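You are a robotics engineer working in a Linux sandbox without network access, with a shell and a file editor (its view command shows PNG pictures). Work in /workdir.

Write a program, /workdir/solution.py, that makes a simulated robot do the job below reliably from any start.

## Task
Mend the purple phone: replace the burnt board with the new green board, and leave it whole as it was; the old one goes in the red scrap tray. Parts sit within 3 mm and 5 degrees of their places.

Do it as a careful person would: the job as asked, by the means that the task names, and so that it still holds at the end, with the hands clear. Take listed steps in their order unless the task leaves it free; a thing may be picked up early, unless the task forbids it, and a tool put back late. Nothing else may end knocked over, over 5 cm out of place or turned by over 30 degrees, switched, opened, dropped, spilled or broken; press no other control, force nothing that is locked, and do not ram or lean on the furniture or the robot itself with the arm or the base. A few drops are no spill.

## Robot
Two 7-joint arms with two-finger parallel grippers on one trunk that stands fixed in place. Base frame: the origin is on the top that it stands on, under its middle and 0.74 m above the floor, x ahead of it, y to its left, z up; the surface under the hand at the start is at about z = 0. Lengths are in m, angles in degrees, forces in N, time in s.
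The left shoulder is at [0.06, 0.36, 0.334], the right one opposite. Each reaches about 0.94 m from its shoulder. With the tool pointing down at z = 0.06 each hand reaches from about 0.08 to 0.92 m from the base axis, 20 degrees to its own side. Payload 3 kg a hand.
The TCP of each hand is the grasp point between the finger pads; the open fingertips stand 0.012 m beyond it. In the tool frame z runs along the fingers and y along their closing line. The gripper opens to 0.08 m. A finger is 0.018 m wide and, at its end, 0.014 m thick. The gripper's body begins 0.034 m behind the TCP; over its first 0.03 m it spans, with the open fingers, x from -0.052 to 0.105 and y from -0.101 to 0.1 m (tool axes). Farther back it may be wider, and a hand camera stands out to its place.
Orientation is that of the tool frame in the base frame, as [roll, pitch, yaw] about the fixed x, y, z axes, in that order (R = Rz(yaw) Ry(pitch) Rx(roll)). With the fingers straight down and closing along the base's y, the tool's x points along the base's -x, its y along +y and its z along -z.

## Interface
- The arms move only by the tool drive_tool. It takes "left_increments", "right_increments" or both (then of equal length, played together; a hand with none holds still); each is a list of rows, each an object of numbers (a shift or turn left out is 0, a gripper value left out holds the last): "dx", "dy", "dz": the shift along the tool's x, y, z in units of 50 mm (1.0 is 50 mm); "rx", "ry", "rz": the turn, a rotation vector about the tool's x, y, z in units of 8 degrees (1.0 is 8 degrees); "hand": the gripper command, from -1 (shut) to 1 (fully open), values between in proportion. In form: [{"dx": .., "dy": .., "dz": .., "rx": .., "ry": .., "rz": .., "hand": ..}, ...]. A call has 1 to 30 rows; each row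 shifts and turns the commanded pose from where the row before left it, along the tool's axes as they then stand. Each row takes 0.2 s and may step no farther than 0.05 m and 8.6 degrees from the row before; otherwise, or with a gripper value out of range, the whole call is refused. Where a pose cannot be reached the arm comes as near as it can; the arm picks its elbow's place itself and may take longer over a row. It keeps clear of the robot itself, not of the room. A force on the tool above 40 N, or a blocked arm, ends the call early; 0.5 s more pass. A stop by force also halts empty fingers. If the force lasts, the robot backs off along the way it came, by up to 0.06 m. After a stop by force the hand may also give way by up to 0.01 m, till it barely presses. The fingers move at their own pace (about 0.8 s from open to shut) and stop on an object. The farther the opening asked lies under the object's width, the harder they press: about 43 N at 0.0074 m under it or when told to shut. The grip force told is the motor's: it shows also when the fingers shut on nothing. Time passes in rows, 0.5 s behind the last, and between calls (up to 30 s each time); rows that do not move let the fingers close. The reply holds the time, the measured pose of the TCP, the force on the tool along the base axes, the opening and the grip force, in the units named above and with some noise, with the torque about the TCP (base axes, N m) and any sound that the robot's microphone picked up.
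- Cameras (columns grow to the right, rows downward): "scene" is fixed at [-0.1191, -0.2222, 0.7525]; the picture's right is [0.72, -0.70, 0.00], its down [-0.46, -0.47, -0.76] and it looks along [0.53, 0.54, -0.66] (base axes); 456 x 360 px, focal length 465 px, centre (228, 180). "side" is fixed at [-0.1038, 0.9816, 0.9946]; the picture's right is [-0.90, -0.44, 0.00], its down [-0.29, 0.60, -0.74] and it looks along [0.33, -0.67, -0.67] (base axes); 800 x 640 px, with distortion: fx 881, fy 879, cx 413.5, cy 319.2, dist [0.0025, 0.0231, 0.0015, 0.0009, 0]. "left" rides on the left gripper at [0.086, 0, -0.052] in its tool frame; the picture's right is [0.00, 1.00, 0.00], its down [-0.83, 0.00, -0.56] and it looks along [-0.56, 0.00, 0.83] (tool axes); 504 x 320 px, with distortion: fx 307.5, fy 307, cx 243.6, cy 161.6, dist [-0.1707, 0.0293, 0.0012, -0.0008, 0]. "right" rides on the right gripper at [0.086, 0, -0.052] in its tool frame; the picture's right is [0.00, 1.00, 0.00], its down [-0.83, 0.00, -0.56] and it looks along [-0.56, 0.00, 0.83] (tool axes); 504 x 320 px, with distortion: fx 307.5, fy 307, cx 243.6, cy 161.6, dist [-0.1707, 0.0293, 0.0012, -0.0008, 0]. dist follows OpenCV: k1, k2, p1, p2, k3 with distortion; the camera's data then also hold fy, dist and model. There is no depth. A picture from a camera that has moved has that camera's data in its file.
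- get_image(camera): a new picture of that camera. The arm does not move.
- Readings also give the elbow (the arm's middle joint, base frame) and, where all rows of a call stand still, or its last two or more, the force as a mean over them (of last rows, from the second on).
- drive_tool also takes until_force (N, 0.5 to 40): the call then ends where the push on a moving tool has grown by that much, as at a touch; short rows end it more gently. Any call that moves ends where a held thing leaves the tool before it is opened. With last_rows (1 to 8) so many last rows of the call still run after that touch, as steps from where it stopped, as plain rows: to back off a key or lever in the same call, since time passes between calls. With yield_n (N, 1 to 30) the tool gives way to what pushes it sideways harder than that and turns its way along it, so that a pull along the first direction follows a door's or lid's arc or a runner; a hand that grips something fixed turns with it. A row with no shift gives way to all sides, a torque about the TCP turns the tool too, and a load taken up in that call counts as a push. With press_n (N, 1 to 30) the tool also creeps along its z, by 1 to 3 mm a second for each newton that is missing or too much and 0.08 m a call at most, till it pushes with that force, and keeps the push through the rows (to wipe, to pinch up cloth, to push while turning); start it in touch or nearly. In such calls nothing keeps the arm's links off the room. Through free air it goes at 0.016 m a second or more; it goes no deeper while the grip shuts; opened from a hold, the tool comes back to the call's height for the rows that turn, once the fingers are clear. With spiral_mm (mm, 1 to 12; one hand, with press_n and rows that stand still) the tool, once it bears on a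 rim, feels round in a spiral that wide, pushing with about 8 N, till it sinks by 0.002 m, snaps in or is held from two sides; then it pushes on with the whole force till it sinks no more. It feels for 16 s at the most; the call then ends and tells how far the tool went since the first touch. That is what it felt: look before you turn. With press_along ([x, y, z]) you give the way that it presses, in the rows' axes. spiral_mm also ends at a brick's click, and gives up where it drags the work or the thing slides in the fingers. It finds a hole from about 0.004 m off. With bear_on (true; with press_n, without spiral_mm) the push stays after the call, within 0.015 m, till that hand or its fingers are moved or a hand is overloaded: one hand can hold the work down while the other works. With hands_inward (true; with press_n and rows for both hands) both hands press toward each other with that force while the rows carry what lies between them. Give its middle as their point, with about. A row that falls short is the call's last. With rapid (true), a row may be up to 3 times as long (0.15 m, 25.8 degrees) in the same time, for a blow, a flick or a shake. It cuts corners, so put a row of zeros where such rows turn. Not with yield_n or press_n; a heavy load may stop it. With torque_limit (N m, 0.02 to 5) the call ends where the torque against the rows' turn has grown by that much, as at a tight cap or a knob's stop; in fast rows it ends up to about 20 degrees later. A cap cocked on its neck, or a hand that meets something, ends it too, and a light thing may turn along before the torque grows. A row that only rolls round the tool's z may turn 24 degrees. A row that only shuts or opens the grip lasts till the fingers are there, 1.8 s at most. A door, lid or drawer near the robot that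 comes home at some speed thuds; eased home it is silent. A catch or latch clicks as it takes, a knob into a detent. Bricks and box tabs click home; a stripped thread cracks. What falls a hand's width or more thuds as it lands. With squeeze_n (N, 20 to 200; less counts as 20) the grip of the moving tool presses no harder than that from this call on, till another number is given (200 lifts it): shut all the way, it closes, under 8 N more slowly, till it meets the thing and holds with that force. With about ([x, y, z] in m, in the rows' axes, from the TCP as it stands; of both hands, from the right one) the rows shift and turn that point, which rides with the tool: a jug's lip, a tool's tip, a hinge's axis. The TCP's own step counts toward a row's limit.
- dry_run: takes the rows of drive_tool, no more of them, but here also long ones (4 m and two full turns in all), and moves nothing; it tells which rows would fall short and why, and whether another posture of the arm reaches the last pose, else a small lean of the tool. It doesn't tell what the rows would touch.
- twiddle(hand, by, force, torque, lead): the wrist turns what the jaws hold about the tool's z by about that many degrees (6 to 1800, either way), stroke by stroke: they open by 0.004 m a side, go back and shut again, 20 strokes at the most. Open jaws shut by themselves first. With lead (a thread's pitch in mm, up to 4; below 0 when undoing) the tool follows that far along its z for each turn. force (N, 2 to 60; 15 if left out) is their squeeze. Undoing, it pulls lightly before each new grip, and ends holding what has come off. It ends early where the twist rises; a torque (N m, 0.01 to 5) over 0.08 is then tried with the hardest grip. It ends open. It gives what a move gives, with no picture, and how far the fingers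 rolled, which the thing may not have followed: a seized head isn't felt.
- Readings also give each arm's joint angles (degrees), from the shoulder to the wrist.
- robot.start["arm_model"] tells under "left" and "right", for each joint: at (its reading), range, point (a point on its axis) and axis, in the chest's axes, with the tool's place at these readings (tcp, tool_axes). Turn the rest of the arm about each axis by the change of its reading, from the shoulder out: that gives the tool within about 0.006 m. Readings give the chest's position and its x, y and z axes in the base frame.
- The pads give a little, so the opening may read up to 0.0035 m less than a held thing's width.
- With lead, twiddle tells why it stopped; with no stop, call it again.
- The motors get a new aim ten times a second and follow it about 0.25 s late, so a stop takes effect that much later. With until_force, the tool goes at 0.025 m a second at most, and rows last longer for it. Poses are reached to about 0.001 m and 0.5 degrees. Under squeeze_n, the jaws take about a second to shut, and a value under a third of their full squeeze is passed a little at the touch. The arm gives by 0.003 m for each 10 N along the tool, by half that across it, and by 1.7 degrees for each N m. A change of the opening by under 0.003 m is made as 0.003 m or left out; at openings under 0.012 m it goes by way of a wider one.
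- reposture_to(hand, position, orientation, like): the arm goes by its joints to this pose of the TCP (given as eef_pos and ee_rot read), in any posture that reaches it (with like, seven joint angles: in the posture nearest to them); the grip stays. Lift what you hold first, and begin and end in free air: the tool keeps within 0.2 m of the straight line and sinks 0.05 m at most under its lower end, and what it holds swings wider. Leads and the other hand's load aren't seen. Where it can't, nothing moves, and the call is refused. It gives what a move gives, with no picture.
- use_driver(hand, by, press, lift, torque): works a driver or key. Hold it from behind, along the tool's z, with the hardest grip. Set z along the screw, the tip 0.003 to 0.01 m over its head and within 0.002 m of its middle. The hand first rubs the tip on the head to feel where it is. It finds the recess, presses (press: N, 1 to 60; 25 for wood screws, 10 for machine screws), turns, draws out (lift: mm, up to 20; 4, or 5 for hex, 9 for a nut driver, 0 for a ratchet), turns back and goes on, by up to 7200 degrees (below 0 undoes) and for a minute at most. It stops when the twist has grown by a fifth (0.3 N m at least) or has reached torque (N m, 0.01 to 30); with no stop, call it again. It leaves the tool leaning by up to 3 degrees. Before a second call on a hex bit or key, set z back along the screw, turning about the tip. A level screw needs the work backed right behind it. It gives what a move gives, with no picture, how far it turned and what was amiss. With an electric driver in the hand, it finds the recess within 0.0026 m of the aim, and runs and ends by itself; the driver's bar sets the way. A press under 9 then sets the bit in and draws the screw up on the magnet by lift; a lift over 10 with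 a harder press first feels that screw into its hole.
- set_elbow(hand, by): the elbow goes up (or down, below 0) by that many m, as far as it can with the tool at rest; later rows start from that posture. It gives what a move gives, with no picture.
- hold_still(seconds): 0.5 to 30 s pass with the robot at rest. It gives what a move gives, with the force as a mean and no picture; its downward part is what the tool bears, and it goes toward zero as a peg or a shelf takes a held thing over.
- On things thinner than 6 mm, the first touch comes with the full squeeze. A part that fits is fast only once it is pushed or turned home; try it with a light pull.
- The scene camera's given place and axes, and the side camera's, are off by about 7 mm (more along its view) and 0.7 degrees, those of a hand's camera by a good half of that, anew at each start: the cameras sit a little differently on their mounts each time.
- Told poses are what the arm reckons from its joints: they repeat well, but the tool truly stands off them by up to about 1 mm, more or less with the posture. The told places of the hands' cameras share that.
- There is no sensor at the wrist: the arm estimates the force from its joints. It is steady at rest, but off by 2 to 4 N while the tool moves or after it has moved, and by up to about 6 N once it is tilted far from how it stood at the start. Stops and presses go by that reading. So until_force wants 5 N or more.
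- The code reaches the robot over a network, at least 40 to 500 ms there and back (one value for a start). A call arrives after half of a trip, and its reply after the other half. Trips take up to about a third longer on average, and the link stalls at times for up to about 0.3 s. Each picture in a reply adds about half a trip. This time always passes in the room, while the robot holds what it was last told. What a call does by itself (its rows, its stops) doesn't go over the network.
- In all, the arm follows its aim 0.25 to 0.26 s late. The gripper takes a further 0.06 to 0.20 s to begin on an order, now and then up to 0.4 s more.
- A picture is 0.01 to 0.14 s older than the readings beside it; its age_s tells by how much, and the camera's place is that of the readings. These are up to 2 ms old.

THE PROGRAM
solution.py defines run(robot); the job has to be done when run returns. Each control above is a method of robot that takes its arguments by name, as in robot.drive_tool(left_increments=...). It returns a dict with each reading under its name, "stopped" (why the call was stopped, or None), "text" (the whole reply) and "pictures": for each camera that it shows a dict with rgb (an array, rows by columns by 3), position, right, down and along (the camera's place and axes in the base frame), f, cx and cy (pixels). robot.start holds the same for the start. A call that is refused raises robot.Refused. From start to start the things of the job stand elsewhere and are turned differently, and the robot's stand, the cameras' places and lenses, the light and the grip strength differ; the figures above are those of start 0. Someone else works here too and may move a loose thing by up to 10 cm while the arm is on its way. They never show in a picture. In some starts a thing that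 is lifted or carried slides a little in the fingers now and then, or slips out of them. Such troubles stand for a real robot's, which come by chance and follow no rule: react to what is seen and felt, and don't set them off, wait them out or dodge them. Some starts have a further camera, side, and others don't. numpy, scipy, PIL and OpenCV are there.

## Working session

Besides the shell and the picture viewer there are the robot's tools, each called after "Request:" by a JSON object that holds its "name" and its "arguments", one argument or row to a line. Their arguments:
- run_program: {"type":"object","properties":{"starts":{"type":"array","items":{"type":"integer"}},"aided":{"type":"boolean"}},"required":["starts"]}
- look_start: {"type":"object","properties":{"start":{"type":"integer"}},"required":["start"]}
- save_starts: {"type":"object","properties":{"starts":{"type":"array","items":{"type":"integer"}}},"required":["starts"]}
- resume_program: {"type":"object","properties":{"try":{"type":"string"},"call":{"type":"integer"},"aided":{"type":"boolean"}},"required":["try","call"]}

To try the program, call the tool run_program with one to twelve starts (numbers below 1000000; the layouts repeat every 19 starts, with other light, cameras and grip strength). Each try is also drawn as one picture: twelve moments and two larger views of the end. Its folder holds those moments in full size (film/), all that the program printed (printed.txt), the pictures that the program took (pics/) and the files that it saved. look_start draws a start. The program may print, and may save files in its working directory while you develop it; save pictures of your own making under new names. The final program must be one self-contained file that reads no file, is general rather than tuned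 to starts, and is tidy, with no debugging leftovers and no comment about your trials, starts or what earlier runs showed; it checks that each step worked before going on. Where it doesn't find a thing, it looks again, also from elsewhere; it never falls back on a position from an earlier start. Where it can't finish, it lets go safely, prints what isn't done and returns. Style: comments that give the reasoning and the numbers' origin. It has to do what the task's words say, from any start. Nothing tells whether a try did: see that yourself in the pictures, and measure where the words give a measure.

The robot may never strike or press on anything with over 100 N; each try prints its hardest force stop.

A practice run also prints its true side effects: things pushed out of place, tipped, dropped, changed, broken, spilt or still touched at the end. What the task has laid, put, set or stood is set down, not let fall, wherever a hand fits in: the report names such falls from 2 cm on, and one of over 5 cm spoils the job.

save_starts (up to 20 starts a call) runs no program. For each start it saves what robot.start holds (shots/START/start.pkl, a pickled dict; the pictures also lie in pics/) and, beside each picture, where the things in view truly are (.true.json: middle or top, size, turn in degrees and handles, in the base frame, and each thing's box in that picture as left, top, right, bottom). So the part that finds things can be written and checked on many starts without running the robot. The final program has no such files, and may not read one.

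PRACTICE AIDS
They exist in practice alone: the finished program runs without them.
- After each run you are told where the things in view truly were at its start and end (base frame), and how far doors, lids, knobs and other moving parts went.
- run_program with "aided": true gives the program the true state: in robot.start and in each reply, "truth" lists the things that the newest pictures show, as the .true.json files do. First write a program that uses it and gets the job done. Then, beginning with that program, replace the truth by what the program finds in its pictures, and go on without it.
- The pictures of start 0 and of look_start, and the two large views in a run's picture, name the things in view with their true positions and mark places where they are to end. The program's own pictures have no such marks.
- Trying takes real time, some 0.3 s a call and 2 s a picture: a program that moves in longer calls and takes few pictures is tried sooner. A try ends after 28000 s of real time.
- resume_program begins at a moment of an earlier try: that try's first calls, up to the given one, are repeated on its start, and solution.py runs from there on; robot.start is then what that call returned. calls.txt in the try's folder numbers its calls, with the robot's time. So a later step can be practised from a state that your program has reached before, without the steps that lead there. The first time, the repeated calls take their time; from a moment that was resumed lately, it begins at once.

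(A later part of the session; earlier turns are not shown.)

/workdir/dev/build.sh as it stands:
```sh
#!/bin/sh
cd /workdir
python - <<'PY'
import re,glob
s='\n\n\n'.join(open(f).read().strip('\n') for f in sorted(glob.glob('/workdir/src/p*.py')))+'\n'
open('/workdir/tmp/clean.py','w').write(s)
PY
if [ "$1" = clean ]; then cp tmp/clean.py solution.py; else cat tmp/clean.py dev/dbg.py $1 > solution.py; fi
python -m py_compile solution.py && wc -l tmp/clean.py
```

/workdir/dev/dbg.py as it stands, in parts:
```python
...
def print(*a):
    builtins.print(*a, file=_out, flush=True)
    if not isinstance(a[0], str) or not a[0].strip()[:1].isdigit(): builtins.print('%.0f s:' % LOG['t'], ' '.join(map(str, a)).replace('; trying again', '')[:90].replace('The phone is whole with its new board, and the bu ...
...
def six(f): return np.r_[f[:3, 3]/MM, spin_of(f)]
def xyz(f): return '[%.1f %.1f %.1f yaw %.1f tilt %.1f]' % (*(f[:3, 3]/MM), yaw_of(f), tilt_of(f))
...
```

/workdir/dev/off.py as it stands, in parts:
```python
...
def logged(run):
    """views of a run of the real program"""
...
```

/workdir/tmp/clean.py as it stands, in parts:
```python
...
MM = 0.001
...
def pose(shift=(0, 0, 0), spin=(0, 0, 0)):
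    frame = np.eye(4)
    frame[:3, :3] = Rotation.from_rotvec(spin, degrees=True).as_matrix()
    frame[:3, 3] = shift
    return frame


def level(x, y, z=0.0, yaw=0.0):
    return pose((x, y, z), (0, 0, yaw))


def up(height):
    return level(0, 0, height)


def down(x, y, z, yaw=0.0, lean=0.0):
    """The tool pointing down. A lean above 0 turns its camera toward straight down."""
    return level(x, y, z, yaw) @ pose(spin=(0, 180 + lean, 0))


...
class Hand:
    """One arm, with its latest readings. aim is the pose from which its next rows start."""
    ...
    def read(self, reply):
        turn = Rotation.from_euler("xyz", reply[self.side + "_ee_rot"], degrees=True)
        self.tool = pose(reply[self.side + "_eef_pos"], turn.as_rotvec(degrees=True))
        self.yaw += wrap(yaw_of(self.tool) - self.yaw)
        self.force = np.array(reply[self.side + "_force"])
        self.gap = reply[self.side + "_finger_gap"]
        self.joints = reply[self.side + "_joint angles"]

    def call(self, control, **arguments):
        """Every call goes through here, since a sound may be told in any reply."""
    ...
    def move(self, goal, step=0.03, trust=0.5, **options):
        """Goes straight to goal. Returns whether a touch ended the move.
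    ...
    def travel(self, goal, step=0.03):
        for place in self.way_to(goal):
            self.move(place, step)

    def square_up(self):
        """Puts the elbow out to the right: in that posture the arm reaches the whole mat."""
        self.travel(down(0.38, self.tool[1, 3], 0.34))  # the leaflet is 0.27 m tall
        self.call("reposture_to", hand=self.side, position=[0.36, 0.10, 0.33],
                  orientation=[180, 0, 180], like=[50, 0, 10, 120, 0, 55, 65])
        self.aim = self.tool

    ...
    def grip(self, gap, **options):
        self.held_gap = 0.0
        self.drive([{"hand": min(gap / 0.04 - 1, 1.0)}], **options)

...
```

```bash
cd /workdir; sed -n 331,800p src/p5_job.py
```

```text
        return least

    def choose_grasp(self, part):
        """The best grasp that the arm reaches, and the room by which the fingers open for it.

        Each is raised till the hand clears its surroundings, and must then still bite 2.5 mm deep.
        If none does, the room is 0 and the grasp is the place of the shut fingers on the part.
        """
        choices = [(-9, "pull", part.pull, 0.015)] if self.in_seat(part) else []
        for (cost, kind, grasp), room in itertools.product(part.grasps(), (0.015, 0.007)):
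            points = hand_points(part.width(grasp), room)
            for _ in range(3):
                tool = part.frame @ grasp
                clear = self.clearance(apply(tool, points))
                if clear > 0.3 * MM or part.bite(grasp) < 2.5:
                    break
                grasp = grasp @ up(clear - 0.7 * MM)
            if clear > 0.3 * MM and part.bite(grasp) > 2.5:
                cost += abs(yaw_of(tool)) / 120 + tilt_of(tool) / 50 + (room < 0.01)
                cost += cramp(apply(tool, WRIST)) / 0.04 + 2 * wrist_at_limit(tool)
                cost += sum(close_to(tool, other, 0.012, 35) for other in self.failed)
                choices.append((cost - min(part.bite(grasp), 3.5), kind, grasp, room))
        for yaw in (0, 90):
            tool = down(*apply(part.frame, part.middle()), yaw)
            tool = up(-self.clearance(apply(tool, hand_points(0, 0)))) @ tool
            choices.append((9, yaw, inv(part.frame) @ tool, 0))
        tried = set()
        for _, kind, grasp, room in sorted(choices, key=lambda choice: choice[0]):
            goal = part.frame @ grasp
            if kind not in tried and self.hand.reaches(self.above(goal), goal):
                return grasp, room
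            tried.add(kind)
        raise Stuck(f"the {part.name} is out of reach")

    def drag(self, part, touch):
        """Slides a part that leaves the fingers no room into the open, under their shut tips."""
        hand = self.hand
        target = self.tray.frame if self.over_tray(part) else self.free_spot(part, touch[:2, 3])
        way = (target - touch)[:2, 3]
        way *= min(1, 0.04 / (norm(way) + MM))
        hand.grip(0.0)
        hand.lower(touch, 0.008)
        rest = hand.force
        for _ in range(8):  # in strokes that keep the push at 8 N, as a leaning part sinks
            push = (hand.force - rest)[2]
            hand.move(level(*way / 8, (push - 8) * 0.3 * MM) @ hand.aim, step=0.0015, trust=0)
        self.rise(HOVER)

    def pull(self, part, catches):
        """Pulls a part out of its catch. While that holds, the arm stays short of its aim.

        The holder's near end lifts at 14 N, and a catch may take a little more. Short tugs, ever
        harder, then add the holder's inertia to its weight: the aim is taken back within 0.2 s,
        long before the arm is there.
        """
        hand, start = self.hand, self.hand.aim
        self.holder.shape = draw_holder()  # the cover is no guide to it any more
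        try:
            for tug in (0, 0.04, 0.05, 0.07, 0.09):
                if tug:
                    hand.drive([{"dz": -tug / 0.05}, {"dz": (tug + 0.002) / 0.05}], rapid=True)
                    hand.aim = up(-0.002) @ hand.aim
                hand.move(up(0.01) @ start, step=0.001, trust=0)
                if hand.aim[2, 3] - hand.tool[2, 3] < 0.003 and hand.force[2] > -8:
                    part.seated = False
                    return
            hand.move(up(0.001) @ start, step=0.001, trust=0)
            raise Trouble("it did not come off")
        finally:
            part.seated &= hand.open_catches <= catches  # it may pop and then leave the fingers

    # ----- putting a part down

    def carry(self, frame):
        """Carries the held part low to over that frame, and looks how it sits by then."""
        goal = at_height(frame, self.mat() + CARRY) @ inv(self.hold)
        self.hand.travel(self.raised(goal, CARRY), step=0.02)
        view = self.look()
        self.measure_hold(view)
        return view

    def release(self, room):
        """Opens to room more than the held part's width, and rises."""
        hand, part, width = self.hand, self.held, self.hand.gap + MM
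        part.frame, self.held = hand.tool @ self.hold, None
        hand.grip(width + 0.006)  # the first step frees it without a jerk
        if room > 0.006:
            hand.grip(width + room)
        hand.aim = hand.tool
        self.rise(HOVER)

    def set_down(self, frame, room):
        """Lowers the held part till it touches at that frame, lets go, and sees where it lies."""
        part = self.held
        self.hand.lower(frame @ inv(self.hold), 0.005)
        self.release(room)
        part.frame = frame
        self.sight(self.look(), part)

    def free_spot(self, part, wish, reach=0.02):
        """The bare mat nearest to the place wished for that has room for the part and the fingers.

        reach is how far it has to stay from the leaflet's foot, for the hand's sake.
        """
        empty = np.ones_like(self.bare)
        for other in self.placed():
            x, y, _ = np.moveaxis(apply(inv(other.frame), self.plan), -1, 0)
            for x0, x1, y0, y1, _ in other.shape.blocks if other is not part else ():
                empty[(x0 < x) & (x < x1) & (y0 < y) & (y < y1)] = 0
        free = self.plan[..., 0] < self.leaflet - reach - 0.015
        free &= norm(self.plan[..., :2] - SHOULDERS[1], axis=-1) > 0.26  # the left arm's base
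        x0, x1, _, y1 = part.shape.bounds()
        # An open finger stands out by 0.022 m.
        for area, margins in ((self.bare, (0.005, 0.005)), (empty, (0.024, 0.03))):
            cells = 2 * (np.add((max(-x0, x1), y1), margins) // CELL).astype(int) + 1
            free &= cv2.erode(area, np.ones(cells, np.uint8), borderValue=0) > 0
        if not free.any():
            raise Stuck(f"there is no room on the mat for the {part.name}")
        spots = self.plan[free]
        return level(*spots[np.argmin(norm(spots[:, :2] - wish, axis=1) + 10 * cramp(spots))])

    def lay_aside(self, part):
        turn = level(0, 0, 0, 45 * wrist_at_limit(inv(self.hold)))
        x, _, z = apply(turn @ inv(self.hold), hand_points(0.06, 0.02)).T
        wish = part.spot + (0, self.holder.frame[1, 3])
        spot = self.free_spot(part, wish, np.max(x - z / SLOPE)) @ turn
        self.carry(spot)
        self.set_down(spot, 0.012)

    def scrap(self, part):
        """Lays the part in the tray, with the fingers closing along the tray's length."""
        tray = self.tray
        for _ in range(4):
            expected = tray.frame
            place = self.place_in_tray()
            self.sight(self.carry(place), tray)
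            if close_to(expected, tray.frame, 0.008, 10):
                self.set_down(self.place_in_tray(), 0.006)
                break
        if self.held or not self.in_tray(part):
            raise Trouble("it is not in the tray")

    def place_in_tray(self):
        """The tray's floor is 4 mm up, and a board's middle lies 7 mm ahead of its origin."""
        places = [self.tray.frame @ level(0, 0, 0.004, turn) @ level(-0.007, 0)
                  for turn in (0, 180)]
        for place in sorted(places, key=lambda place: abs(yaw_of(place @ inv(self.hold)))):
            goal = place @ inv(self.hold)
            if self.hand.reaches(up(CARRY - 0.004) @ goal, goal):
                return place
        raise Trouble("the tray is out of reach")

    def in_tray(self, part):
        """Whether a board that was just seen lies on the tray's floor."""
        if self.over_tray(part):
            self.sight(self.look(), self.tray)  # it may have been moved meanwhile
        flat = part.frame[2, 3] < self.mat() + 0.008 and tilt_of(part.frame) < 12
        return flat and self.over_tray(part)

    def over_tray(self, part):
        x0, x1, y0, y1 = self.tray.shape.bounds()
        x, y, _ = apply(inv(self.tray.frame) @ part.frame, part.middle())
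        return x0 < x < x1 and y0 < y < y1

    # ----- putting a part in

    def insert(self, part):
        """Lines the held part up with its seat, lowers it in and presses it home."""
        hand = self.hand
        if not any(other.seated for other in self.parts):
            hand.open_catches = self.empty_seats(part) + 1  # whatever was heard so far
        # A seat leaves about 0.5 mm of play, so a part that meets a rim is tried a little aside.
        for x, y in ((0, 0), (-0.7, 0), (0.7, 0), (0, -0.7), (0, 0.7)):
            if not self.line_up(part):
                break
            goal = self.seat(part) @ level(x * MM, y * MM) @ inv(self.hold)
            hand.move(up(0.008) @ goal, step=0.004, trust=0.8)
            hand.lower(goal, 0.002)
            if hand.tool[2, 3] - goal[2, 3] < 0.0035:  # the rims are 4.7 mm high and more
                hand.press(24, self.empty_seats(part))  # any harder, it would slide in the fingers
            if abs(hand.tool[2, 3] - goal[2, 3]) < 0.0035:  # any lower, the seat is not under it
                self.release(0.012)
                self.press_home(part)
                return
        self.lay_aside(part)
        raise Trouble("it has to be gripped anew")

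    def line_up(self, part):
        """Brings the held part to 9 mm over its seat. Returns False if it is not held well enough.

        Part and holder are measured in the same picture, so the camera's errors cancel.
        """
        hand = self.hand
        if self.held_well():
            self.sight(self.carry(self.seat(part)), self.holder)
        if not self.held_well():
            return False
        hand.travel(up(0.013) @ self.seat(part) @ inv(self.hold), step=0.02)
        for _ in range(3):
            hand.move(up(0.009) @ self.seat(part) @ inv(self.hold), step=0.004, trust=0.8)
            view = self.look()
            self.measure_hold(view)
            if not self.see(view, self.holder):
                raise Trouble("the phone is not where it was")
            lined_up = close_to(part.frame, up(0.009) @ self.seat(part), 0.002, 1.5)
            if lined_up or not self.held_well():
                break
        return self.held_well()

    def held_well(self):
        """With another grasp, the fingers might meet the phone before the part is in."""
        return self.hold_seen and close_to(inv(self.hold), self.held.grasp, 0.003, 4)

    def empty_seats(self, part):
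        """The catches that are to stay open once this part is in."""
        return sum(not other.seated for other in self.covering + [self.new] if other is not part)

    def press_home(self, part):
        """Checks a part that was put in, and presses it with shut fingers till it has snapped."""
        hand = self.hand
        for presses in range(4):
            view = self.look()
            self.sight(view, self.holder)
            part.frame = self.seat(part)
            if not self.see(view, part) or not close_to(part.frame, self.seat(part), 0.003, 3):
                raise Trouble("it does not lie in its seat")
            if hand.open_catches <= self.empty_seats(part):
                part.seated = True
                return
            if presses < 3:
                hand.grip(0.0)
                top = self.seat(part) @ down(0, 0, part.shape.blocks[0][4] + TIP)
                hand.travel(up(0.009) @ top)
                hand.lower(top, 0.006)
                hand.press(30, self.empty_seats(part))
                hand.rise(hand.tool[2, 3] + 0.016)
                hand.aim = hand.tool
                hand.grip(0.07)
                hand.travel(self.above(top))
        raise Trouble("it was not heard to snap in")

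    # ----- the whole job

    def shift(self, part, put):
        """Takes a part and puts it somewhere. After a trouble it goes on from where the part is."""
        for attempt in range(7):
            try:
                if self.held is None:
                    if self.hand.joints[2] < -20:  # the elbow has swung over to the left
                        self.hand.square_up()
                    if attempt and not part.seated:
                        self.hunt(part)
                        if part is self.old and self.in_tray(part):
                            return  # it has fallen where it belongs
                    self.take(part)
                put(part)
                return
            except (Trouble, self.robot.Refused) as trouble:
                print(f"{part.name}: {trouble}; trying again")
                self.back_off()
        raise Stuck(f"the {part.name} could not be handled")

    def back_off(self):
        """Rises after a trouble. A part stays in the fingers unless its catch may hold it too."""
        hand, part = self.hand, self.held
        if part:
            part.frame = hand.tool @ self.hold
            if not hand.held_gap and not part.seated:  # it has fallen
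                part.frame = level(*part.frame[:2, 3], self.mat(), yaw_of(part.frame))
        if not part or not hand.held_gap or self.in_seat(part):
            self.held = None
            hand.grip(hand.gap + 0.006)
        self.rise(HOVER)

    def steps(self):
        """Off in the reverse of the leaflet's order, and on again in its order."""
        steps = [("find the phone, the tray and the new board", self.get_ready)]
        steps += [(f"take off the {part.name}", partial(self.shift, part, self.lay_aside))
                  for part in self.covering]
        steps += [("scrap the burnt board", partial(self.shift, self.old, self.scrap))]
        steps += [(f"put in the {part.name}", partial(self.shift, part, self.insert))
                  for part in [self.new] + self.covering[::-1]]
        return steps

    def leave(self):
        """Takes the hand away. What it still holds is first lowered till it touches."""
        hand = self.hand
        if hand.held_gap:
            hand.move(at_height(hand.aim, self.mat() + TIP), step=0.001, trust=0, until_force=8)
        hand.grip(hand.gap + 0.006)
        hand.rise(0.2)


def run(robot):
    job = Job(robot)
    steps = job.steps()
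    try:
        while steps:
            steps[0][1]()
            steps.pop(0)
    except (Stuck, Trouble, robot.Refused) as reason:
        print(f"Stopped: {reason}. Not done: {'; '.join(name for name, _ in steps)}.")
    else:
        print("The phone is whole with its new board, and the burnt one is in the scrap tray.")
    try:
        job.leave()
    except (Trouble, robot.Refused) as reason:
        print(f"The hand could not be taken away: {reason}.")
```

```bash
cd /workdir; ls runs | tail -8; ls runs/041_start301; cat runs/041_start301/printed.txt | tail -20; cat dev/dbg.py; cat dev/l2.sh dev/show.py dev/drop.py
```

```text
036_start198
036_start206
041_start301
041_start311
041_start316
041_start317
041_start352
041_start359
calls.txt
film
film.png
log.txt
pics
printed.txt
q.pkl
solution.py
views.pkl
186 s: new board: it left the fingers
360 s: Stopped: the new board was not found. Not done: put in the new board; put in the speaker; 


# ======================= dev logging (not part of the final program)
import pickle, time, traceback
np.set_printoptions(precision=1, suppress=True, linewidth=200)
import builtins
_out = open('log.txt', 'w')
def print(*a):
    builtins.print(*a, file=_out, flush=True)
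    if not isinstance(a[0], str) or not a[0].strip()[:1].isdigit(): builtins.print('%.0f s:' % LOG['t'], ' '.join(map(str, a)).replace('; trying again', '')[:90].replace('The phone is whole with its new board, and the burnt one is in the scrap tray.', 'OK'))
LOG = dict(n=0, t=0.0, views=[], q=[], truth=[], job=None)
def six(f): return np.r_[f[:3, 3]/MM, spin_of(f)]
def xyz(f): return '[%.1f %.1f %.1f yaw %.1f tilt %.1f]' % (*(f[:3, 3]/MM), yaw_of(f), tilt_of(f))
def say(*a): print('%6.1f' % LOG['t'], *a)
_call = Hand.call
def call(self, control, **kw):
    r = _call(self, control, **kw)
    LOG['t'] = r.get('time', LOG['t'])
    if self.side == 'right' and control != 'dry_run' and 'right_joint angles' in r:
        who = [f.name for f in traceback.extract_stack()[:-1] if f.name in dir(Job) + ['lower', 'press'] and f.name not in ('shift', 'wrapped', 'call')]
        LOG['q'].append((LOG['t'], control, who, self.tool, r['right_joint angles'], len(kw.get('right_increments', ())), r['stopped']))
    if 'truth' in r and control == 'get_image': LOG['truth'] = r['truth']
    for l in r['text'].split('\n'):
        if l.startswith('heard'): say('   ', l, '-> open', self.open_catches)
    if r['stopped'] and 'limit' in r['stopped']: print('LIMIT', [f.name for f in traceback.extract_stack() if f.name in dir(Job)][-2:])
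    if r['stopped']: say('    stop:', r['stopped'][:90], xyz(self.tool), 'F', self.force, 'gap', self.gap)
    if control == 'dry_run' and 'short' in r['text']: say('    dry:', r['text'][:200])
    return r
Hand.call = call
_look = Job.look
def look(self):
    v = _look(self); LOG['n'] += 1; v.n = LOG['n']; LOG['job'] = self
    who = [f.name for f in traceback.extract_stack()[:-1] if f.name in dir(Job) and f.name not in ('look_from', 'shift', 'wrapped', 'look')]
    LOG['views'].append(dict(n=v.n, who=who, tool=v.tool, gap=v.gap, mount=self.mount, truth=LOG['truth'], held=self.held and self.held.name, hold=self.hold,
                             lens={k: x for k, x in v.lens.items() if k != 'rgb'}, fits=[]))
    return v
Job.look = look
TRUE = {'back cover': 'purple', 'aerial': 'aerial', 'battery': 'silver battery', 'speaker': 'speaker', 'burnt board': 'burnt', 'new board': 'new green', 'scrap tray': 'red scrap', 'phone': 'clamped'}
_accept = Job.accept
def accept(self, view, thing, fits, least):
    before = thing.frame
    s = _accept(self, view, thing, fits, least)
    rec = LOG['views'][view.n-1]
    best = max(fits, key=score_of) if fits else (None, 0)
    rec['fits'].append((thing.name, before, thing.frame if s else best[0], s, best[1]))
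    tr = [(t['centre'], t['yaw']+90, t['tilt']) for t in rec['truth'] if TRUE[thing.name] in t['name']]
    kind = 'search' if len(fits) > 2 else 'see'
    say('  #%d %s %s %s %.2f' % (view.n, '/'.join(rec['who']), kind, thing.name, s or -best[1]), xyz(thing.frame if s else best[0]) if fits else '',
        'd', six(inv(before) @ thing.frame) if s and before is not None else '', *(['T', tr[0]] if tr else []))
    return s
Job.accept = accept
_press = Hand.press
def press(self, limit, catches):
    log = []; z0 = self.tool[2, 3]; f0 = self.force; mv = self.move
    def move(*a, **k):
        r = mv(*a, **k); log.append('%.1f:%s' % ((self.tool[2, 3]-z0)/MM, np.round(self.force-f0).astype(int).tolist())); return r
    self.move = move
    try: _press(self, limit, catches)
    finally:
        del self.move; say('    press', limit, 'from z %.1f' % (z0/MM), ' '.join(log))
Hand.press = press
def announce(name):
    f = getattr(Job, name)
    def wrapped(self, *a):
        if name != 'release': say(name.upper(), *[getattr(x, 'name', '') for x in a])
        else: say('    release at', xyz(self.hand.tool), 'part-seat', six(inv(self.seat(self.held)) @ self.hand.tool @ self.hold), 'hold', six(self.hold @ self.held.grasp))
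        r = f(self, *a)
        if name == 'take': say('    gap %.1f' % (self.hand.gap/MM), 'hold', six(inv(self.hold) @ inv(a[0].grasp)), 'F', self.hand.force)
        if name == 'map_mat': say('    leaflet %.3f' % self.leaflet)
        if name == 'calibrate': say('    mount', six(inv(self.told_mount) @ self.mount), xyz(self.holder.frame))
        return r
    setattr(Job, name, wrapped)
for name in ('take', 'insert', 'scrap', 'lay_aside', 'hunt', 'release', 'calibrate', 'drag', 'map_mat'): announce(name)
_choose = Job.choose_grasp
def choose(self, part):
    g, room = _choose(self, part); T = part.frame @ g
    if not (close_to(g, part.grasp, 1e-4, 0.1) or close_to(g, part.pull, 1e-4, 0.1)):
        say('    grasp', g[:3, 3]/MM, 'turn %.0f rel tilt %.0f' % (yaw_of(g), tilt_of(g)), 'tool', xyz(T), 'room', room, 'bite %.1f' % part.bite(g))
    return g, room
Job.choose_grasp = choose
_run = run
def run(robot):
    try: _run(robot)
    finally: pickle.dump(LOG['views'], open('views.pkl', 'wb')); pickle.dump(LOG['q'], open('q.pkl', 'wb'))
#!/bin/sh
# l2.sh run from to [width]: log between two times, without failed search fits
awk -v a=$2 -v b=$3 '{t=$1+0; if (t>0) T=t} T>=a && T<=b' /workdir/runs/$1/log.txt | grep -vE "search [a-z ]* -0\.|see phone (1.00|0.9)" | sed 's/stopped in row [0-9]* (right hand): //; s/the force on the tool changed by as much as was asked; the/touch/; s/take\/approach\/measure//; s/take\/approach//; s/ d \[[^]]*\]//; s/  */ /g' | uniq | cut -c1-${4:-165}
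# show.py scale cols run:n[,n..] ...  -> tmp/a.png with the last fit of each thing drawn
exec(open('/workdir/dev/off.py').read())
scale=float(sys.argv[1]); ims=[]
for a in sys.argv[3:]:
    run,ns=a.split(':'); V=logged(run)
    for n in ns.split(','):
        v=V[int(n)]; im=canvas(v,scale)
        for name,fr in {f[0]:f[2] for f in v.rec['fits']}.items():
            if fr is not None: overlay(v,SHAPES[KEY[name]],fr,scale,im)
        cv2.putText(im,'%s #%s %s'%(run,n,'/'.join(v.rec['who'])),(5,18),0,0.6,(0,255,255),2); ims.append(im)
cv2.imwrite('/workdir/tmp/a.png',tile(ims,int(sys.argv[2])))

# dev: lets go of each part once per carry, at a random point of the way
import zlib
LAST = 99
STEPS = range(99)
DROP = dict(rng=None, done=set(), n=0)
_carry = Job.carry
def carry(self, frame):
    h, part = self.hand, self.held
    if DROP['rng'] is None: DROP['rng'] = np.random.default_rng(zlib.crc32(self.survey[0].rgb.tobytes()))
    key = (part.name, self.step_no); rng = DROP['rng']
    if key not in DROP['done'] and self.step_no in STEPS:
        DROP['done'].add(key)
        goal = self.raised(at_height(frame, self.mat() + CARRY) @ inv(self.hold), CARRY)
        d = norm((goal - h.aim)[:3, 3]); n = int(np.ceil(max(d/0.02, norm(spin_of(inv(h.aim) @ goal))/7)))
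        if n < 25 and d > 0.05:
            far = rng.uniform(0.02, 0.13)
            far = far if rng.random() < 0.5 or self.step_no < 6 else d - far + 0.02
            k = int(np.clip(round(far/d*n), 1, n))
            rows = rows_between(h.aim, goal, 0.02)[:k + 1]
            rows[max(k - 1, 0)]['hand'] = min((h.gap + 0.02)/0.04 - 1, 1)
            h.held_gap = 0.0
            h.call('drive_tool', right_increments=rows); h.aim = h.tool
            r = h.call('get_image', camera='scene')
            tr = [(t['centre'], t['yaw']+90, t['tilt']) for t in r['truth'] if TRUE[part.name] in t['name']]
            rel = [(np.round((np.array(c) - self.holder.frame[:3, 3])/MM).astype(int).tolist(), y, t) for c, y, t in tr]
            say('DROP', part.name, rel)
            raise Trouble('dropped %s' % rel)
    return _carry(self, frame)
Job.carry = carry
_shift = Job.shift
Job.step_no = 0
def shift(self, part, put):
    self.step_no += 1
    if self.step_no > LAST: raise Stuck('end of test')
    return _shift(self, part, put)
Job.shift = shift
```

```bash
cd /workdir; dev/l2.sh 041_start301 150 215 200; python dev/show.py 1.4 2 041_start301:36,37,38,39
```

```text
 156.1 heard: pop -> open 5
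 157.0 #30 take see burnt board 0.83 [223.4 99.5 43.4 yaw -0.1 tilt 0.4] T ([0.231, 0.099, 0.046], 0.0, 0)
 157.0 gap 44.8 hold [ 0.4 -0. 0.1 -0.1 -0.1 0.1] F [-0.6 1.3 -1.3]
 157.0 SCRAP burnt board
 160.1 #31 scrap/carry see burnt board 0.76 [322.4 255.3 44.5 yaw -0.0 tilt 0.3] T ([0.329, 0.255, 0.047], 0.0, 1)
 160.1 #31 scrap/carry see scrap tray 0.75 [330.8 254.9 0.6 yaw -0.0 tilt 0.0] T ([0.33, 0.255, 0.01], 0.0, 0)
 166.7 stop: touch [324.1 255.9 17.8 yaw 0.2 tilt 0.3] F [-0.3 1.1 0.6] gap 0.0448
 166.7 release at [324.1 255.9 17.8 yaw 0.2 tilt 0.3] part-seat [ 99.7 156.4 -27.4 -0. -0.1 -0. ] hold [ 0.2 0. 0.3 -0.1 0.2 0.2]
 169.3 #32 scrap/set_down see burnt board 0.93 [323.4 256.2 4.6 yaw 0.2 tilt 0.0] T ([0.331, 0.256, 0.007], 0.0, 0)
 169.3 #33 scrap/in_tray see scrap tray 1.00 [330.2 255.3 0.3 yaw -0.1 tilt 0.0] T ([0.33, 0.255, 0.01], 0.0, 0)
 169.3 TAKE new board
 169.3 dry: right hand would fall short: row 1, 2 (row 1: the arm would meet the robot's body; short by 0.016 m and 0.0 degrees; no clear posture reaches the last pose from here; it does with the tool
 169.3 dry: right hand would fall short: row 1, 2 (row 1: the arm would meet the other arm; short by 0.042 m and 3.0 degrees; no clear posture reaches the last pose from here; it does with the tool tu
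 169.3 dry: right hand would fall short: row 2 (row 2: the arm would meet the robot's body; short by 0.013 m and 0.0 degrees; no clear posture reaches the last pose from here; it does with the tool tu
 169.3 grasp [ 1.6 0. 15.4] turn -0 rel tilt 25 tool [160.3 217.4 29.4 yaw 0.3 tilt 25.0] room 0.015 bite 3.3
 173.5 #34 see new board 0.83 [158.9 217.6 14.0 yaw 0.4 tilt 0.0] T ([0.166, 0.218, 0.016], 1.0, 0)
 173.5 dry: right hand would fall short: row 1, 2, 3 (row 1: the arm would meet the robot's body; short by 0.004 m and 10.0 degrees; no clear posture reaches the last pose from here; it does with the 
 173.5 dry: right hand would fall short: row 1, 2 (row 1: the arm would meet the robot's body; short by 0.012 m and 26.0 degrees; no clear posture reaches the last pose from here; it does with the too
 173.5 dry: right hand would fall short: row 2 (row 2: the arm would meet the robot's body; short by 0.013 m and 0.0 degrees; no clear posture reaches the last pose from here; it does with the tool tu
 173.5 grasp [ 1.6 0. 15.4] turn -0 rel tilt 25 tool [160.5 217.6 29.4 yaw 0.4 tilt 25.0] room 0.015 bite 3.2
 179.9 #35 see new board 0.88 [159.1 217.9 13.9 yaw 0.2 tilt 0.0] T ([0.166, 0.218, 0.016], 1.0, 0)
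 182.6 #36 take see new board 0.88 [160.0 217.4 43.6 yaw 0.5 tilt 0.2] T ([0.167, 0.217, 0.046], 0.0, 0)
 182.6 gap 44.8 hold [-5.8 0.1 4.4 0. 24.8 -0.2] F [-2.4 -0.6 -1.1]
 182.6 INSERT new board
 182.6 LAY_ASIDE new board
 185.5 stop: the held thing left the tool; the commanded pose is now th [196.6 5.0 60.6 yaw -0.2 tilt 24.6] F [-1.7 1.3 -1.2] gap 0.0259
new board: it left the fingers; trying again
 187.4 HUNT new board
 192.7 #37 hunt see phone 0.86 [274.7 99.4 0.2 yaw 0.7 tilt 0.0] T ([0.278, 0.099, 0.019], 1.0, 0)
 211.5 #39 hunt see phone -0.51 [268.7 97.8 0.2 yaw 0.3 tilt 0.0] d T ([0.278, 0.099, 0.019], 1.0, 0)
```

View /workdir/tmp/a.png

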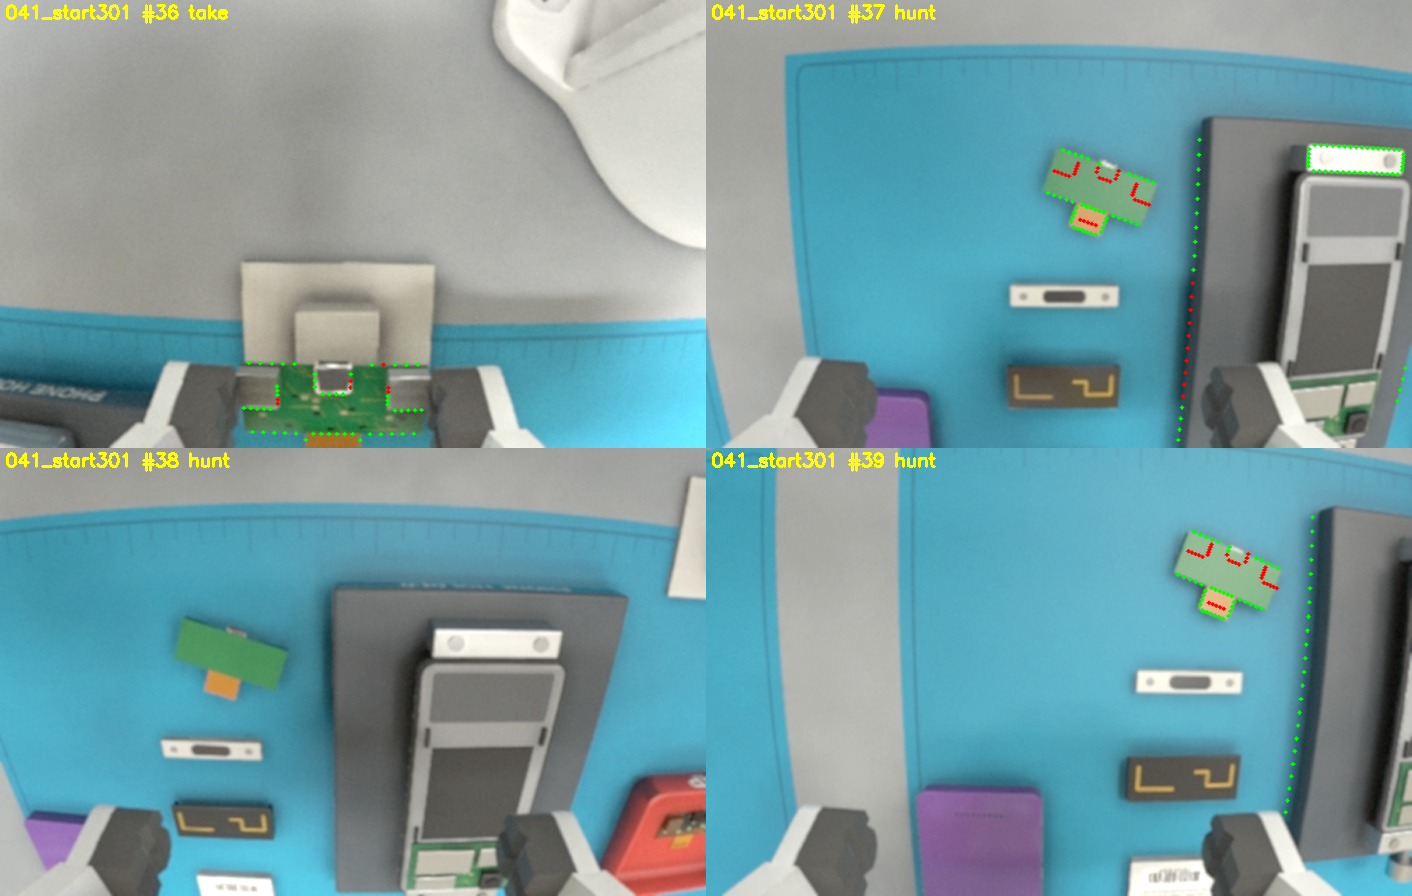

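```bash
cd /workdir/runs; ls | sed 's/_start.*//' | sort | uniq -c | awk '{printf "%s:%s ", $2, $1}'; echo; for d in */; do d=${d%/}; if [ -f $d/log.txt ] && ! grep -q "DROP" $d/solution.py; then grep -H -A1 "left the tool" $d/log.txt | grep -v "left the tool" | grep -v '^--' | cut -c1-100; fi; done; echo; n=0; for d in */; do if [ -f $d/log.txt ] && ! grep -q "DROP" $d/solution.py && grep -q "INSERT back cover" $d/log.txt; then n=$((n+1)); fi; done; echo full runs $n; grep -l "gripped anew" */log.txt | tr '\n' ' '
```

```text
002:1 003:1 004:1 005:1 006:1 007:1 008:1 009:1 010:1 011:1 012:2 013:1 014:1 015:8 016:3 017:3 018:8 019:1 020:1 021:1 022:12 023:3 024:3 025:4 026:4 027:1 028:3 029:6 030:4 031:10 032:9 033:2 034:5 035:3 036:6 041:6 
017_start4/log.txt-battery: it left the fingers; trying again
022_start101/log.txt-burnt board: it left the fingers; trying again
022_start128/log.txt-battery: it left the fingers; trying again
023_start101/log.txt-burnt board: it left the fingers; trying again
028_start135/log.txt-battery: it left the fingers; trying again
032_start162/log.txt-battery: it left the fingers; trying again
035_start163/log.txt-battery: it left the fingers; trying again
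041_start301/log.txt-new board: it left the fingers; trying again
041_start317/log.txt-battery: it left the fingers; trying again
041_start359/log.txt-new board: it left the fingers; trying again
041_start359/log.txt-battery: it left the fingers; trying again

full runs 42
017_start2/log.txt 018_start108/log.txt 023_start111/log.txt 024_start111/log.txt 026_start132/log.txt 028_start135/log.txt 029_start138/log.txt 029_start139/log.txt 031_start154/log.txt 031_start155/log.txt 032_start162/log.txt 032_start168/log.txt 034_start171/log.txt 034_start182/log.txt 036_start192/log.txt 036_start195/log.txt 036_start206/log.txt 
```

```bash
cd /workdir; dev/l2.sh 041_start359 165 260 220
```

```text
 167.3 #36 take see new board 0.96 [285.0 202.4 42.4 yaw 10.6 tilt 0.4] T ([0.292, 0.204, 0.046], 11.0, 0)
 167.3 gap 44.8 hold [-1.1 0.1 0.9 0.1 -0. -0. ] F [0.7 0.1 0.2]
 167.3 INSERT new board
 169.5 #37 insert/line_up/carry see new board 0.99 [272.4 49.8 42.7 yaw -0.0 tilt 0.4] T ([0.28, 0.05, 0.045], 0.0, 1)
 171.1 #38 insert/line_up see new board 0.95 [274.4 49.5 38.4 yaw -0.0 tilt 0.3] T ([0.281, 0.05, 0.042], 0.0, 0)
 171.1 LAY_ASIDE new board
 175.3 stop: the held thing left the tool; the commanded pose is now th [318.2 314.4 60.8 yaw 0.2 tilt 0.1] F [2.2 1.1 0.9] gap 0.0256
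new board: it left the fingers; trying again
 177.0 HUNT new board
 181.9 #39 hunt see phone -0.49 [324.9 47.7 -0.7 yaw -0.1 tilt 0.0] d T ([0.329, 0.05, 0.019], 0.0, 0)
 181.9 #39 hunt search new board 0.90 [314.9 289.5 -0.8 yaw 0.1 tilt 0.0] T ([0.322, 0.29, 0.003], 0.0, 0)
 181.9 TAKE new board
 200.7 #41 see new board 0.97 [315.0 289.8 -0.8 yaw -0.1 tilt 0.0] T ([0.322, 0.29, 0.003], 0.0, 0)
 206.9 #42 see new board 1.00 [315.3 289.3 -0.9 yaw -0.0 tilt 0.0] T ([0.322, 0.29, 0.003], 0.0, 0)
 209.4 #43 take see new board 1.00 [314.9 290.0 42.9 yaw -0.0 tilt 0.1] T ([0.321, 0.29, 0.047], 0.0, 0)
 209.4 gap 44.8 hold [-0.3 0.1 0.5 0. 0. 0.1] F [1.2 0.2 0. ]
 209.4 INSERT new board
 212.7 #44 insert/line_up/carry see new board 0.99 [273.4 49.7 43.9 yaw -0.1 tilt 0.1] T ([0.28, 0.05, 0.047], 0.0, 0)
 214.6 #45 insert/line_up see new board 0.97 [273.1 49.6 39.9 yaw -0.1 tilt 0.1] T ([0.28, 0.05, 0.043], 0.0, 0)
 218.4 stop: touch [274.0 49.1 45.9 yaw 0.6 tilt 0.4] F [-0.4 0.8 1.8] gap 0.0448
 224.4 heard: snap -> open 4
 225.5 press 24 from z 45.9 -0.1:[0, -1, 3] -0.2:[0, -1, 6] -0.3:[-1, -2, 8] -0.3:[-2, -4, 14] -0.4:[-2, -1, 15] -0.5:[-2, -3, 18] -0.7:[-1, -2, 20] -1.7:[-2, -3, 21] -1.7:[1, 4, 7]
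 225.5 release at [273.5 48.9 44.2 yaw 0.5 tilt 0.5] part-seat [-0.3 -0.3 -0.2 0.3 -0.3 0.2] hold [-0.1 -0. 0.3 0.1 0. 0.2]
 229.5 #46 insert/press_home see new board 0.88 [274.0 49.3 30.6 yaw 0.5 tilt 0.0] T ([0.281, 0.05, 0.034], 1.0, 0)
 229.5 TAKE speaker
 233.1 #47 see speaker 1.00 [270.0 -69.3 -0.4 yaw -0.6 tilt 0.0] T ([0.271, -0.069, 0.002], 0.0, 0)
 239.2 #48 see speaker 1.00 [270.2 -69.6 -0.6 yaw -0.5 tilt 0.0] T ([0.271, -0.069, 0.002], 0.0, 0)
 242.0 #49 take see speaker 0.96 [270.1 -69.4 43.2 yaw -0.2 tilt 0.4] T ([0.271, -0.069, 0.046], 0.0, 0)
 242.0 gap 47.2 hold [-0.6 0.1 0.8 0. -0.1 -0.2] F [ 0.7 -0.6 -0.1]
 242.0 INSERT speaker
 243.9 #50 insert/line_up/carry see speaker 0.97 [281.6 49.7 42.6 yaw -0.1 tilt 0.2] T ([0.282, 0.05, 0.046], 0.0, 0)
 245.7 #51 insert/line_up see speaker 0.97 [281.6 49.8 40.5 yaw -0.1 tilt 0.3] T ([0.282, 0.05, 0.044], 0.0, 1)
 249.8 heard: snap -> open 3
 249.8 stop: touch [284.8 49.1 46.0 yaw 0.1 tilt 0.2] F [-2.3 -0.2 -0.6] gap 0.0472
 249.8 press 24 from z 46.0 
 249.8 release at [284.8 49.1 46.0 yaw 0.1 tilt 0.2] part-seat [-0. -0. 0.2 0.1 0.1 0.2] hold [-0.9 -0.1 1. 0.1 0.1 -0.3]
 252.6 #52 insert/press_home see speaker 0.91 [281.6 49.3 31.3 yaw 0.1 tilt 0.0] T ([0.281, 0.05, 0.035], 0.0, 0)
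 252.6 TAKE battery
 255.7 #53 see battery 1.00 [389.9 -69.8 -0.5 yaw -0.1 tilt 0.0] T ([0.39, -0.069, 0.003], 0.0, 0)
```

```bash
cd /workdir; cat dev/off.py; python - <<'E'
exec(open('/workdir/dev/off.py').read())
V=logged('041_start359')
for n in (36,37,38):
    v=V[n]; fr=[f for f in v.rec['fits'] if f[0]=='new board'][0][2]
    print(n, np.round(v.tool[:3,3]/MM,1), np.round(inv(inv(v.tool)@fr)[:3,3]/MM,1), [t['centre'] for t in v.rec['truth'] if 'new green' in t['name']])
E
cat dev/ins.py; cat dev/sub.py
```

```text
"""offline helpers on top of the solution's vision code"""
import sys, pickle, glob, time, os
for p in ('p1_frames', 'p2_shapes', 'p3_vision'): exec(open('/workdir/src/%s.py' % p).read())
np.set_printoptions(precision=2, suppress=True, linewidth=200)
RUNS = ['012_start1', '012_start16'] + ['015_start%d' % i for i in (3, 5, 7, 10, 11, 18, 19, 23)]
X = pickle.load(open('/workdir/tmp/mount1.pkl', 'rb'))
def six(f): return np.r_[f[:3, 3]/MM, spin_of(f)]
def F(run, tag): return sorted(glob.glob('/workdir/runs/%s/*%s.pkl' % (run, tag)))
_off = {}
def offset(run):
    if run not in _off:
        r = pickle.load(open(F(run, 'fingers')[-1], 'rb')); q = r['reading']
        T = pose(q['right_eef_pos'], Rotation.from_euler('xyz', q['right_ee_rot'], degrees=True).as_rotvec(degrees=True))
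        _off[run] = inv(T) @ camera_frame(r['pictures']['right'])
    return _off[run]
def views(run, tag):
    out = []
    for f in F(run, tag):
        r = pickle.load(open(f, 'rb')); p = r['pictures']['right']
        v = View(p, camera_frame(p) @ inv(offset(run)), r['reading']['right_finger_gap'], offset(run) @ nudge(X[run][:6]))
        v.truth = r.get('truth', []); v.name = run+'/'+os.path.basename(f)[:-4]; out.append(v)
    return out
NAME = dict(cover='purple', aerial='aerial', battery='silver battery', speaker='speaker', old='burnt', new='new green', tray='red scrap', holder='clamped', phone='clamped')
SHAPES = dict(cover=draw_cover(), aerial=draw_aerial(), battery=draw_battery(), speaker=draw_speaker(), old=draw_board('brown', 'gold', 'black'), new=draw_board('green', 'silver', 'silver'), tray=draw_tray(), holder=draw_holder(), phone=draw_phone())
def true_frame(v, k):
    for t in v.truth:
        if NAME[k] in t['name']:
            return level(*t['centre'][:2], max(t['foot_top_z'][0], 0), t['yaw']+90) @ level({'old': -0.007, 'new': -0.007, 'holder': -0.004, 'phone': -0.004}.get(k, 0), 0)
def canvas(v, scale=3, gamma=0.7):
    return cv2.resize((255*(v.rgb/np.percentile(v.rgb, 99.7)).clip(0, 1)**gamma).astype(np.uint8)[:, :, ::-1].copy(), None, fx=scale, fy=scale, interpolation=cv2.INTER_CUBIC)
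def overlay(v, shape, M, scale=2, im=None):
    if im is None: im = canvas(v, scale)
    m = Match(v, shape, M, 2)
    for p, g, i in zip(v.project(apply(M, m.points)), m.agrees, m.seen):
        if i: cv2.circle(im, tuple(np.round((p+0.5)*scale*4-2).astype(int)), 6, (0, 255, 0) if g else (0, 0, 255), -1, cv2.LINE_AA, 2)
    return im
def tile(ims, cols):
    H = max(i.shape[0] for i in ims); W = max(i.shape[1] for i in ims)
    ims = [cv2.copyMakeBorder(i, 0, H-i.shape[0], 0, W-i.shape[1], 0) for i in ims]
    while len(ims) % cols: ims.append(np.zeros_like(ims[0]))
    return np.vstack([np.hstack(ims[i:i+cols]) for i in range(0, len(ims), cols)])
def logged(run):
    """views of a run of the real program"""
    recs = pickle.load(open('/workdir/runs/%s/views.pkl' % run, 'rb'))
    files = sorted(glob.glob('/workdir/runs/%s/pics/*_right.png' % run), key=lambda f: int(os.path.basename(f).split('_')[0]))[1:]
    out = {}
    for r, f in zip(recs, files):
        v = View(dict(r['lens'], rgb=cv2.imread(f)[:, :, ::-1]), r['tool'], r['gap'], r['mount']); v.rec = r; v.truth = r['truth']; v.file = f; v.mount = r['mount']
        out[r['n']] = v
    assert len(recs) == len(files), (len(recs), len(files))
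    return out
KEY = {'back cover': 'cover', 'aerial': 'aerial', 'battery': 'battery', 'speaker': 'speaker', 'burnt board': 'old', 'new board': 'new', 'scrap tray': 'tray', 'phone': 'holder'}
36 [284.  202.4  56.9] [-1.1  0.1 14.5] [[0.292, 0.204, 0.046]]
37 [271.8  49.8  58.9] [-0.7  0.  16.2] [[0.28, 0.05, 0.045]]
38 [273.3  49.5  55. ] [-1.2 -0.  16.6] [[0.281, 0.05, 0.042]]
import re,glob,sys,collections,numpy as np
np.set_printoptions(precision=2,suppress=True,linewidth=200)
D=collections.defaultdict(list)
for f in sorted(glob.glob('/workdir/runs/0*/log.txt')):
    run=f.split('/')[-2]
    if int(run[:3])<int(sys.argv[1]): continue
    L=open(f).read().split('\n'); cur=None
    for i,l in enumerate(L):
        m=re.search(r'INSERT (.*)',l)
        if m: cur=m.group(1).strip(); seen=None; ph=None; stop=None; pr=None; continue
        if re.search(r'LAY_ASIDE|TAKE|HUNT',l): cur=None
        if cur is None: continue
        m=re.search(r'line_up see (.*?) (-?[\d.]+) \[(\S+) (\S+) (\S+) yaw (\S+)',l)
        if m:
            v=np.array([float(x) for x in m.groups()[2:]])
            if m.group(1)=='phone': ph=v
            else: seen=v
        m=re.search(r'stop:.*\[(\S+) (\S+) (\S+) yaw (\S+) tilt',l)
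        if m and stop is None: stop=np.array([float(x) for x in m.groups()])
        if ' press ' in l: pr=l
        m=re.search(r'release at \[(\S+) (\S+) (\S+) .*part-seat \[(.*?)\]',l)
        if m:
            tool=np.array([float(x) for x in m.groups()[:3]]); ps=np.array([float(x) for x in m.group(4).split()])
            at=ps[:3]+(stop[:3]-tool if stop is not None else 0)
            nxt=' '.join(L[i:i+8])
            D[cur].append((run,at,ps,'RETRY' if 'trying again' in nxt else ''))
            cur=None
for k,v in D.items():
    A=np.array([a for _,a,_,_ in v]); P=np.array([p for _,_,p,_ in v]); ok=A[:,2]<3.5
    print(k,len(v),'touch ok',A[ok].mean(0),A[ok].std(0),'min',A[ok].min(0),'max',A[ok].max(0),'| final',P[ok][:,:3].mean(0),P[ok][:,:3].std(0))
    for r,a,p,t in v:
        if a[2]>=3.5 or t: print('    ',r,a,p[5],t)
def sub(path, pairs):
    s = open(path).read()
    for a, b in pairs:
        assert s.count(a) == 1, (path, a, s.count(a))
        s = s.replace(a, b)
    open(path, 'w').write(s)
def between(path, start, end, new):
    s = open(path).read(); a = s.index(start); b = s.index(end, a)
    open(path, 'w').write(s[:a] + new + s[b:])
```

```bash
cd /workdir; cp -r src tmp/src_v4; cat > dev/h1.py <<'E'


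def run(robot):
    R, L = Hand(robot, "right"), Hand(robot, "left")
    am = robot.start["arm_model"]
    for s in ("left", "right"):
        builtins.print(s, [j["range"] for j in am[s]["joints"]] if "joints" in am[s] else am[s])
    L.travel(down(0.33, 0.66, 0.36)); R.square_up()
    def go(h, T, **k):
        try:
            h.call("reposture_to", hand=h.side, position=T[:3, 3].tolist(), orientation=Rotation.from_matrix(T[:3, :3]).as_euler("xyz", degrees=True).tolist(), **k)
            h.aim = h.tool
            builtins.print(h.side, xyz(T), 'joints', h.joints, 'F', h.force, 'miss', six(inv(T) @ h.tool))
        except robot.Refused as e: builtins.print('refused', str(e)[:300])
    M = level(0.40, 0, 0.22)
    TR = M @ pose(spin=(90, 0, 0)) @ down(0, 0, 0.010, 45)
    TL = M @ pose(spin=(-90, 0, 0)) @ down(0, 0, 0.010, -45)
    R.grip(0.046); L.grip(0.045)
    go(R, TR)
    go(L, TL @ up(-0.08))
    robot.get_image(camera="scene")
    for back in (0.03, 0.01, 0.0, -0.005):
        try:
            L.move(TL @ up(-back), step=0.004, until_force=8); builtins.print('at', back, six(inv(TL) @ L.tool), L.force, R.force)
        except (Trouble, robot.Refused) as e: builtins.print('trouble', back, str(e)[:300], six(inv(TL) @ L.tool))
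    robot.get_image(camera="scene"); robot.get_image(camera="right"); robot.get_image(camera="left")
    L.move(TL @ up(-0.06))
    R.move(TR @ up(-0.06))
    go(R, down(0.36, -0.45, 0.33))
    go(L, down(0.27, -0.02, 0.15, -45))
    L.move(down(0.27, -0.02, 0.06, -45)); builtins.print(L.joints)
    robot.get_image(camera="scene")
E
dev/build.sh dev/h1.py
```

```text
1397 tmp/clean.py
```

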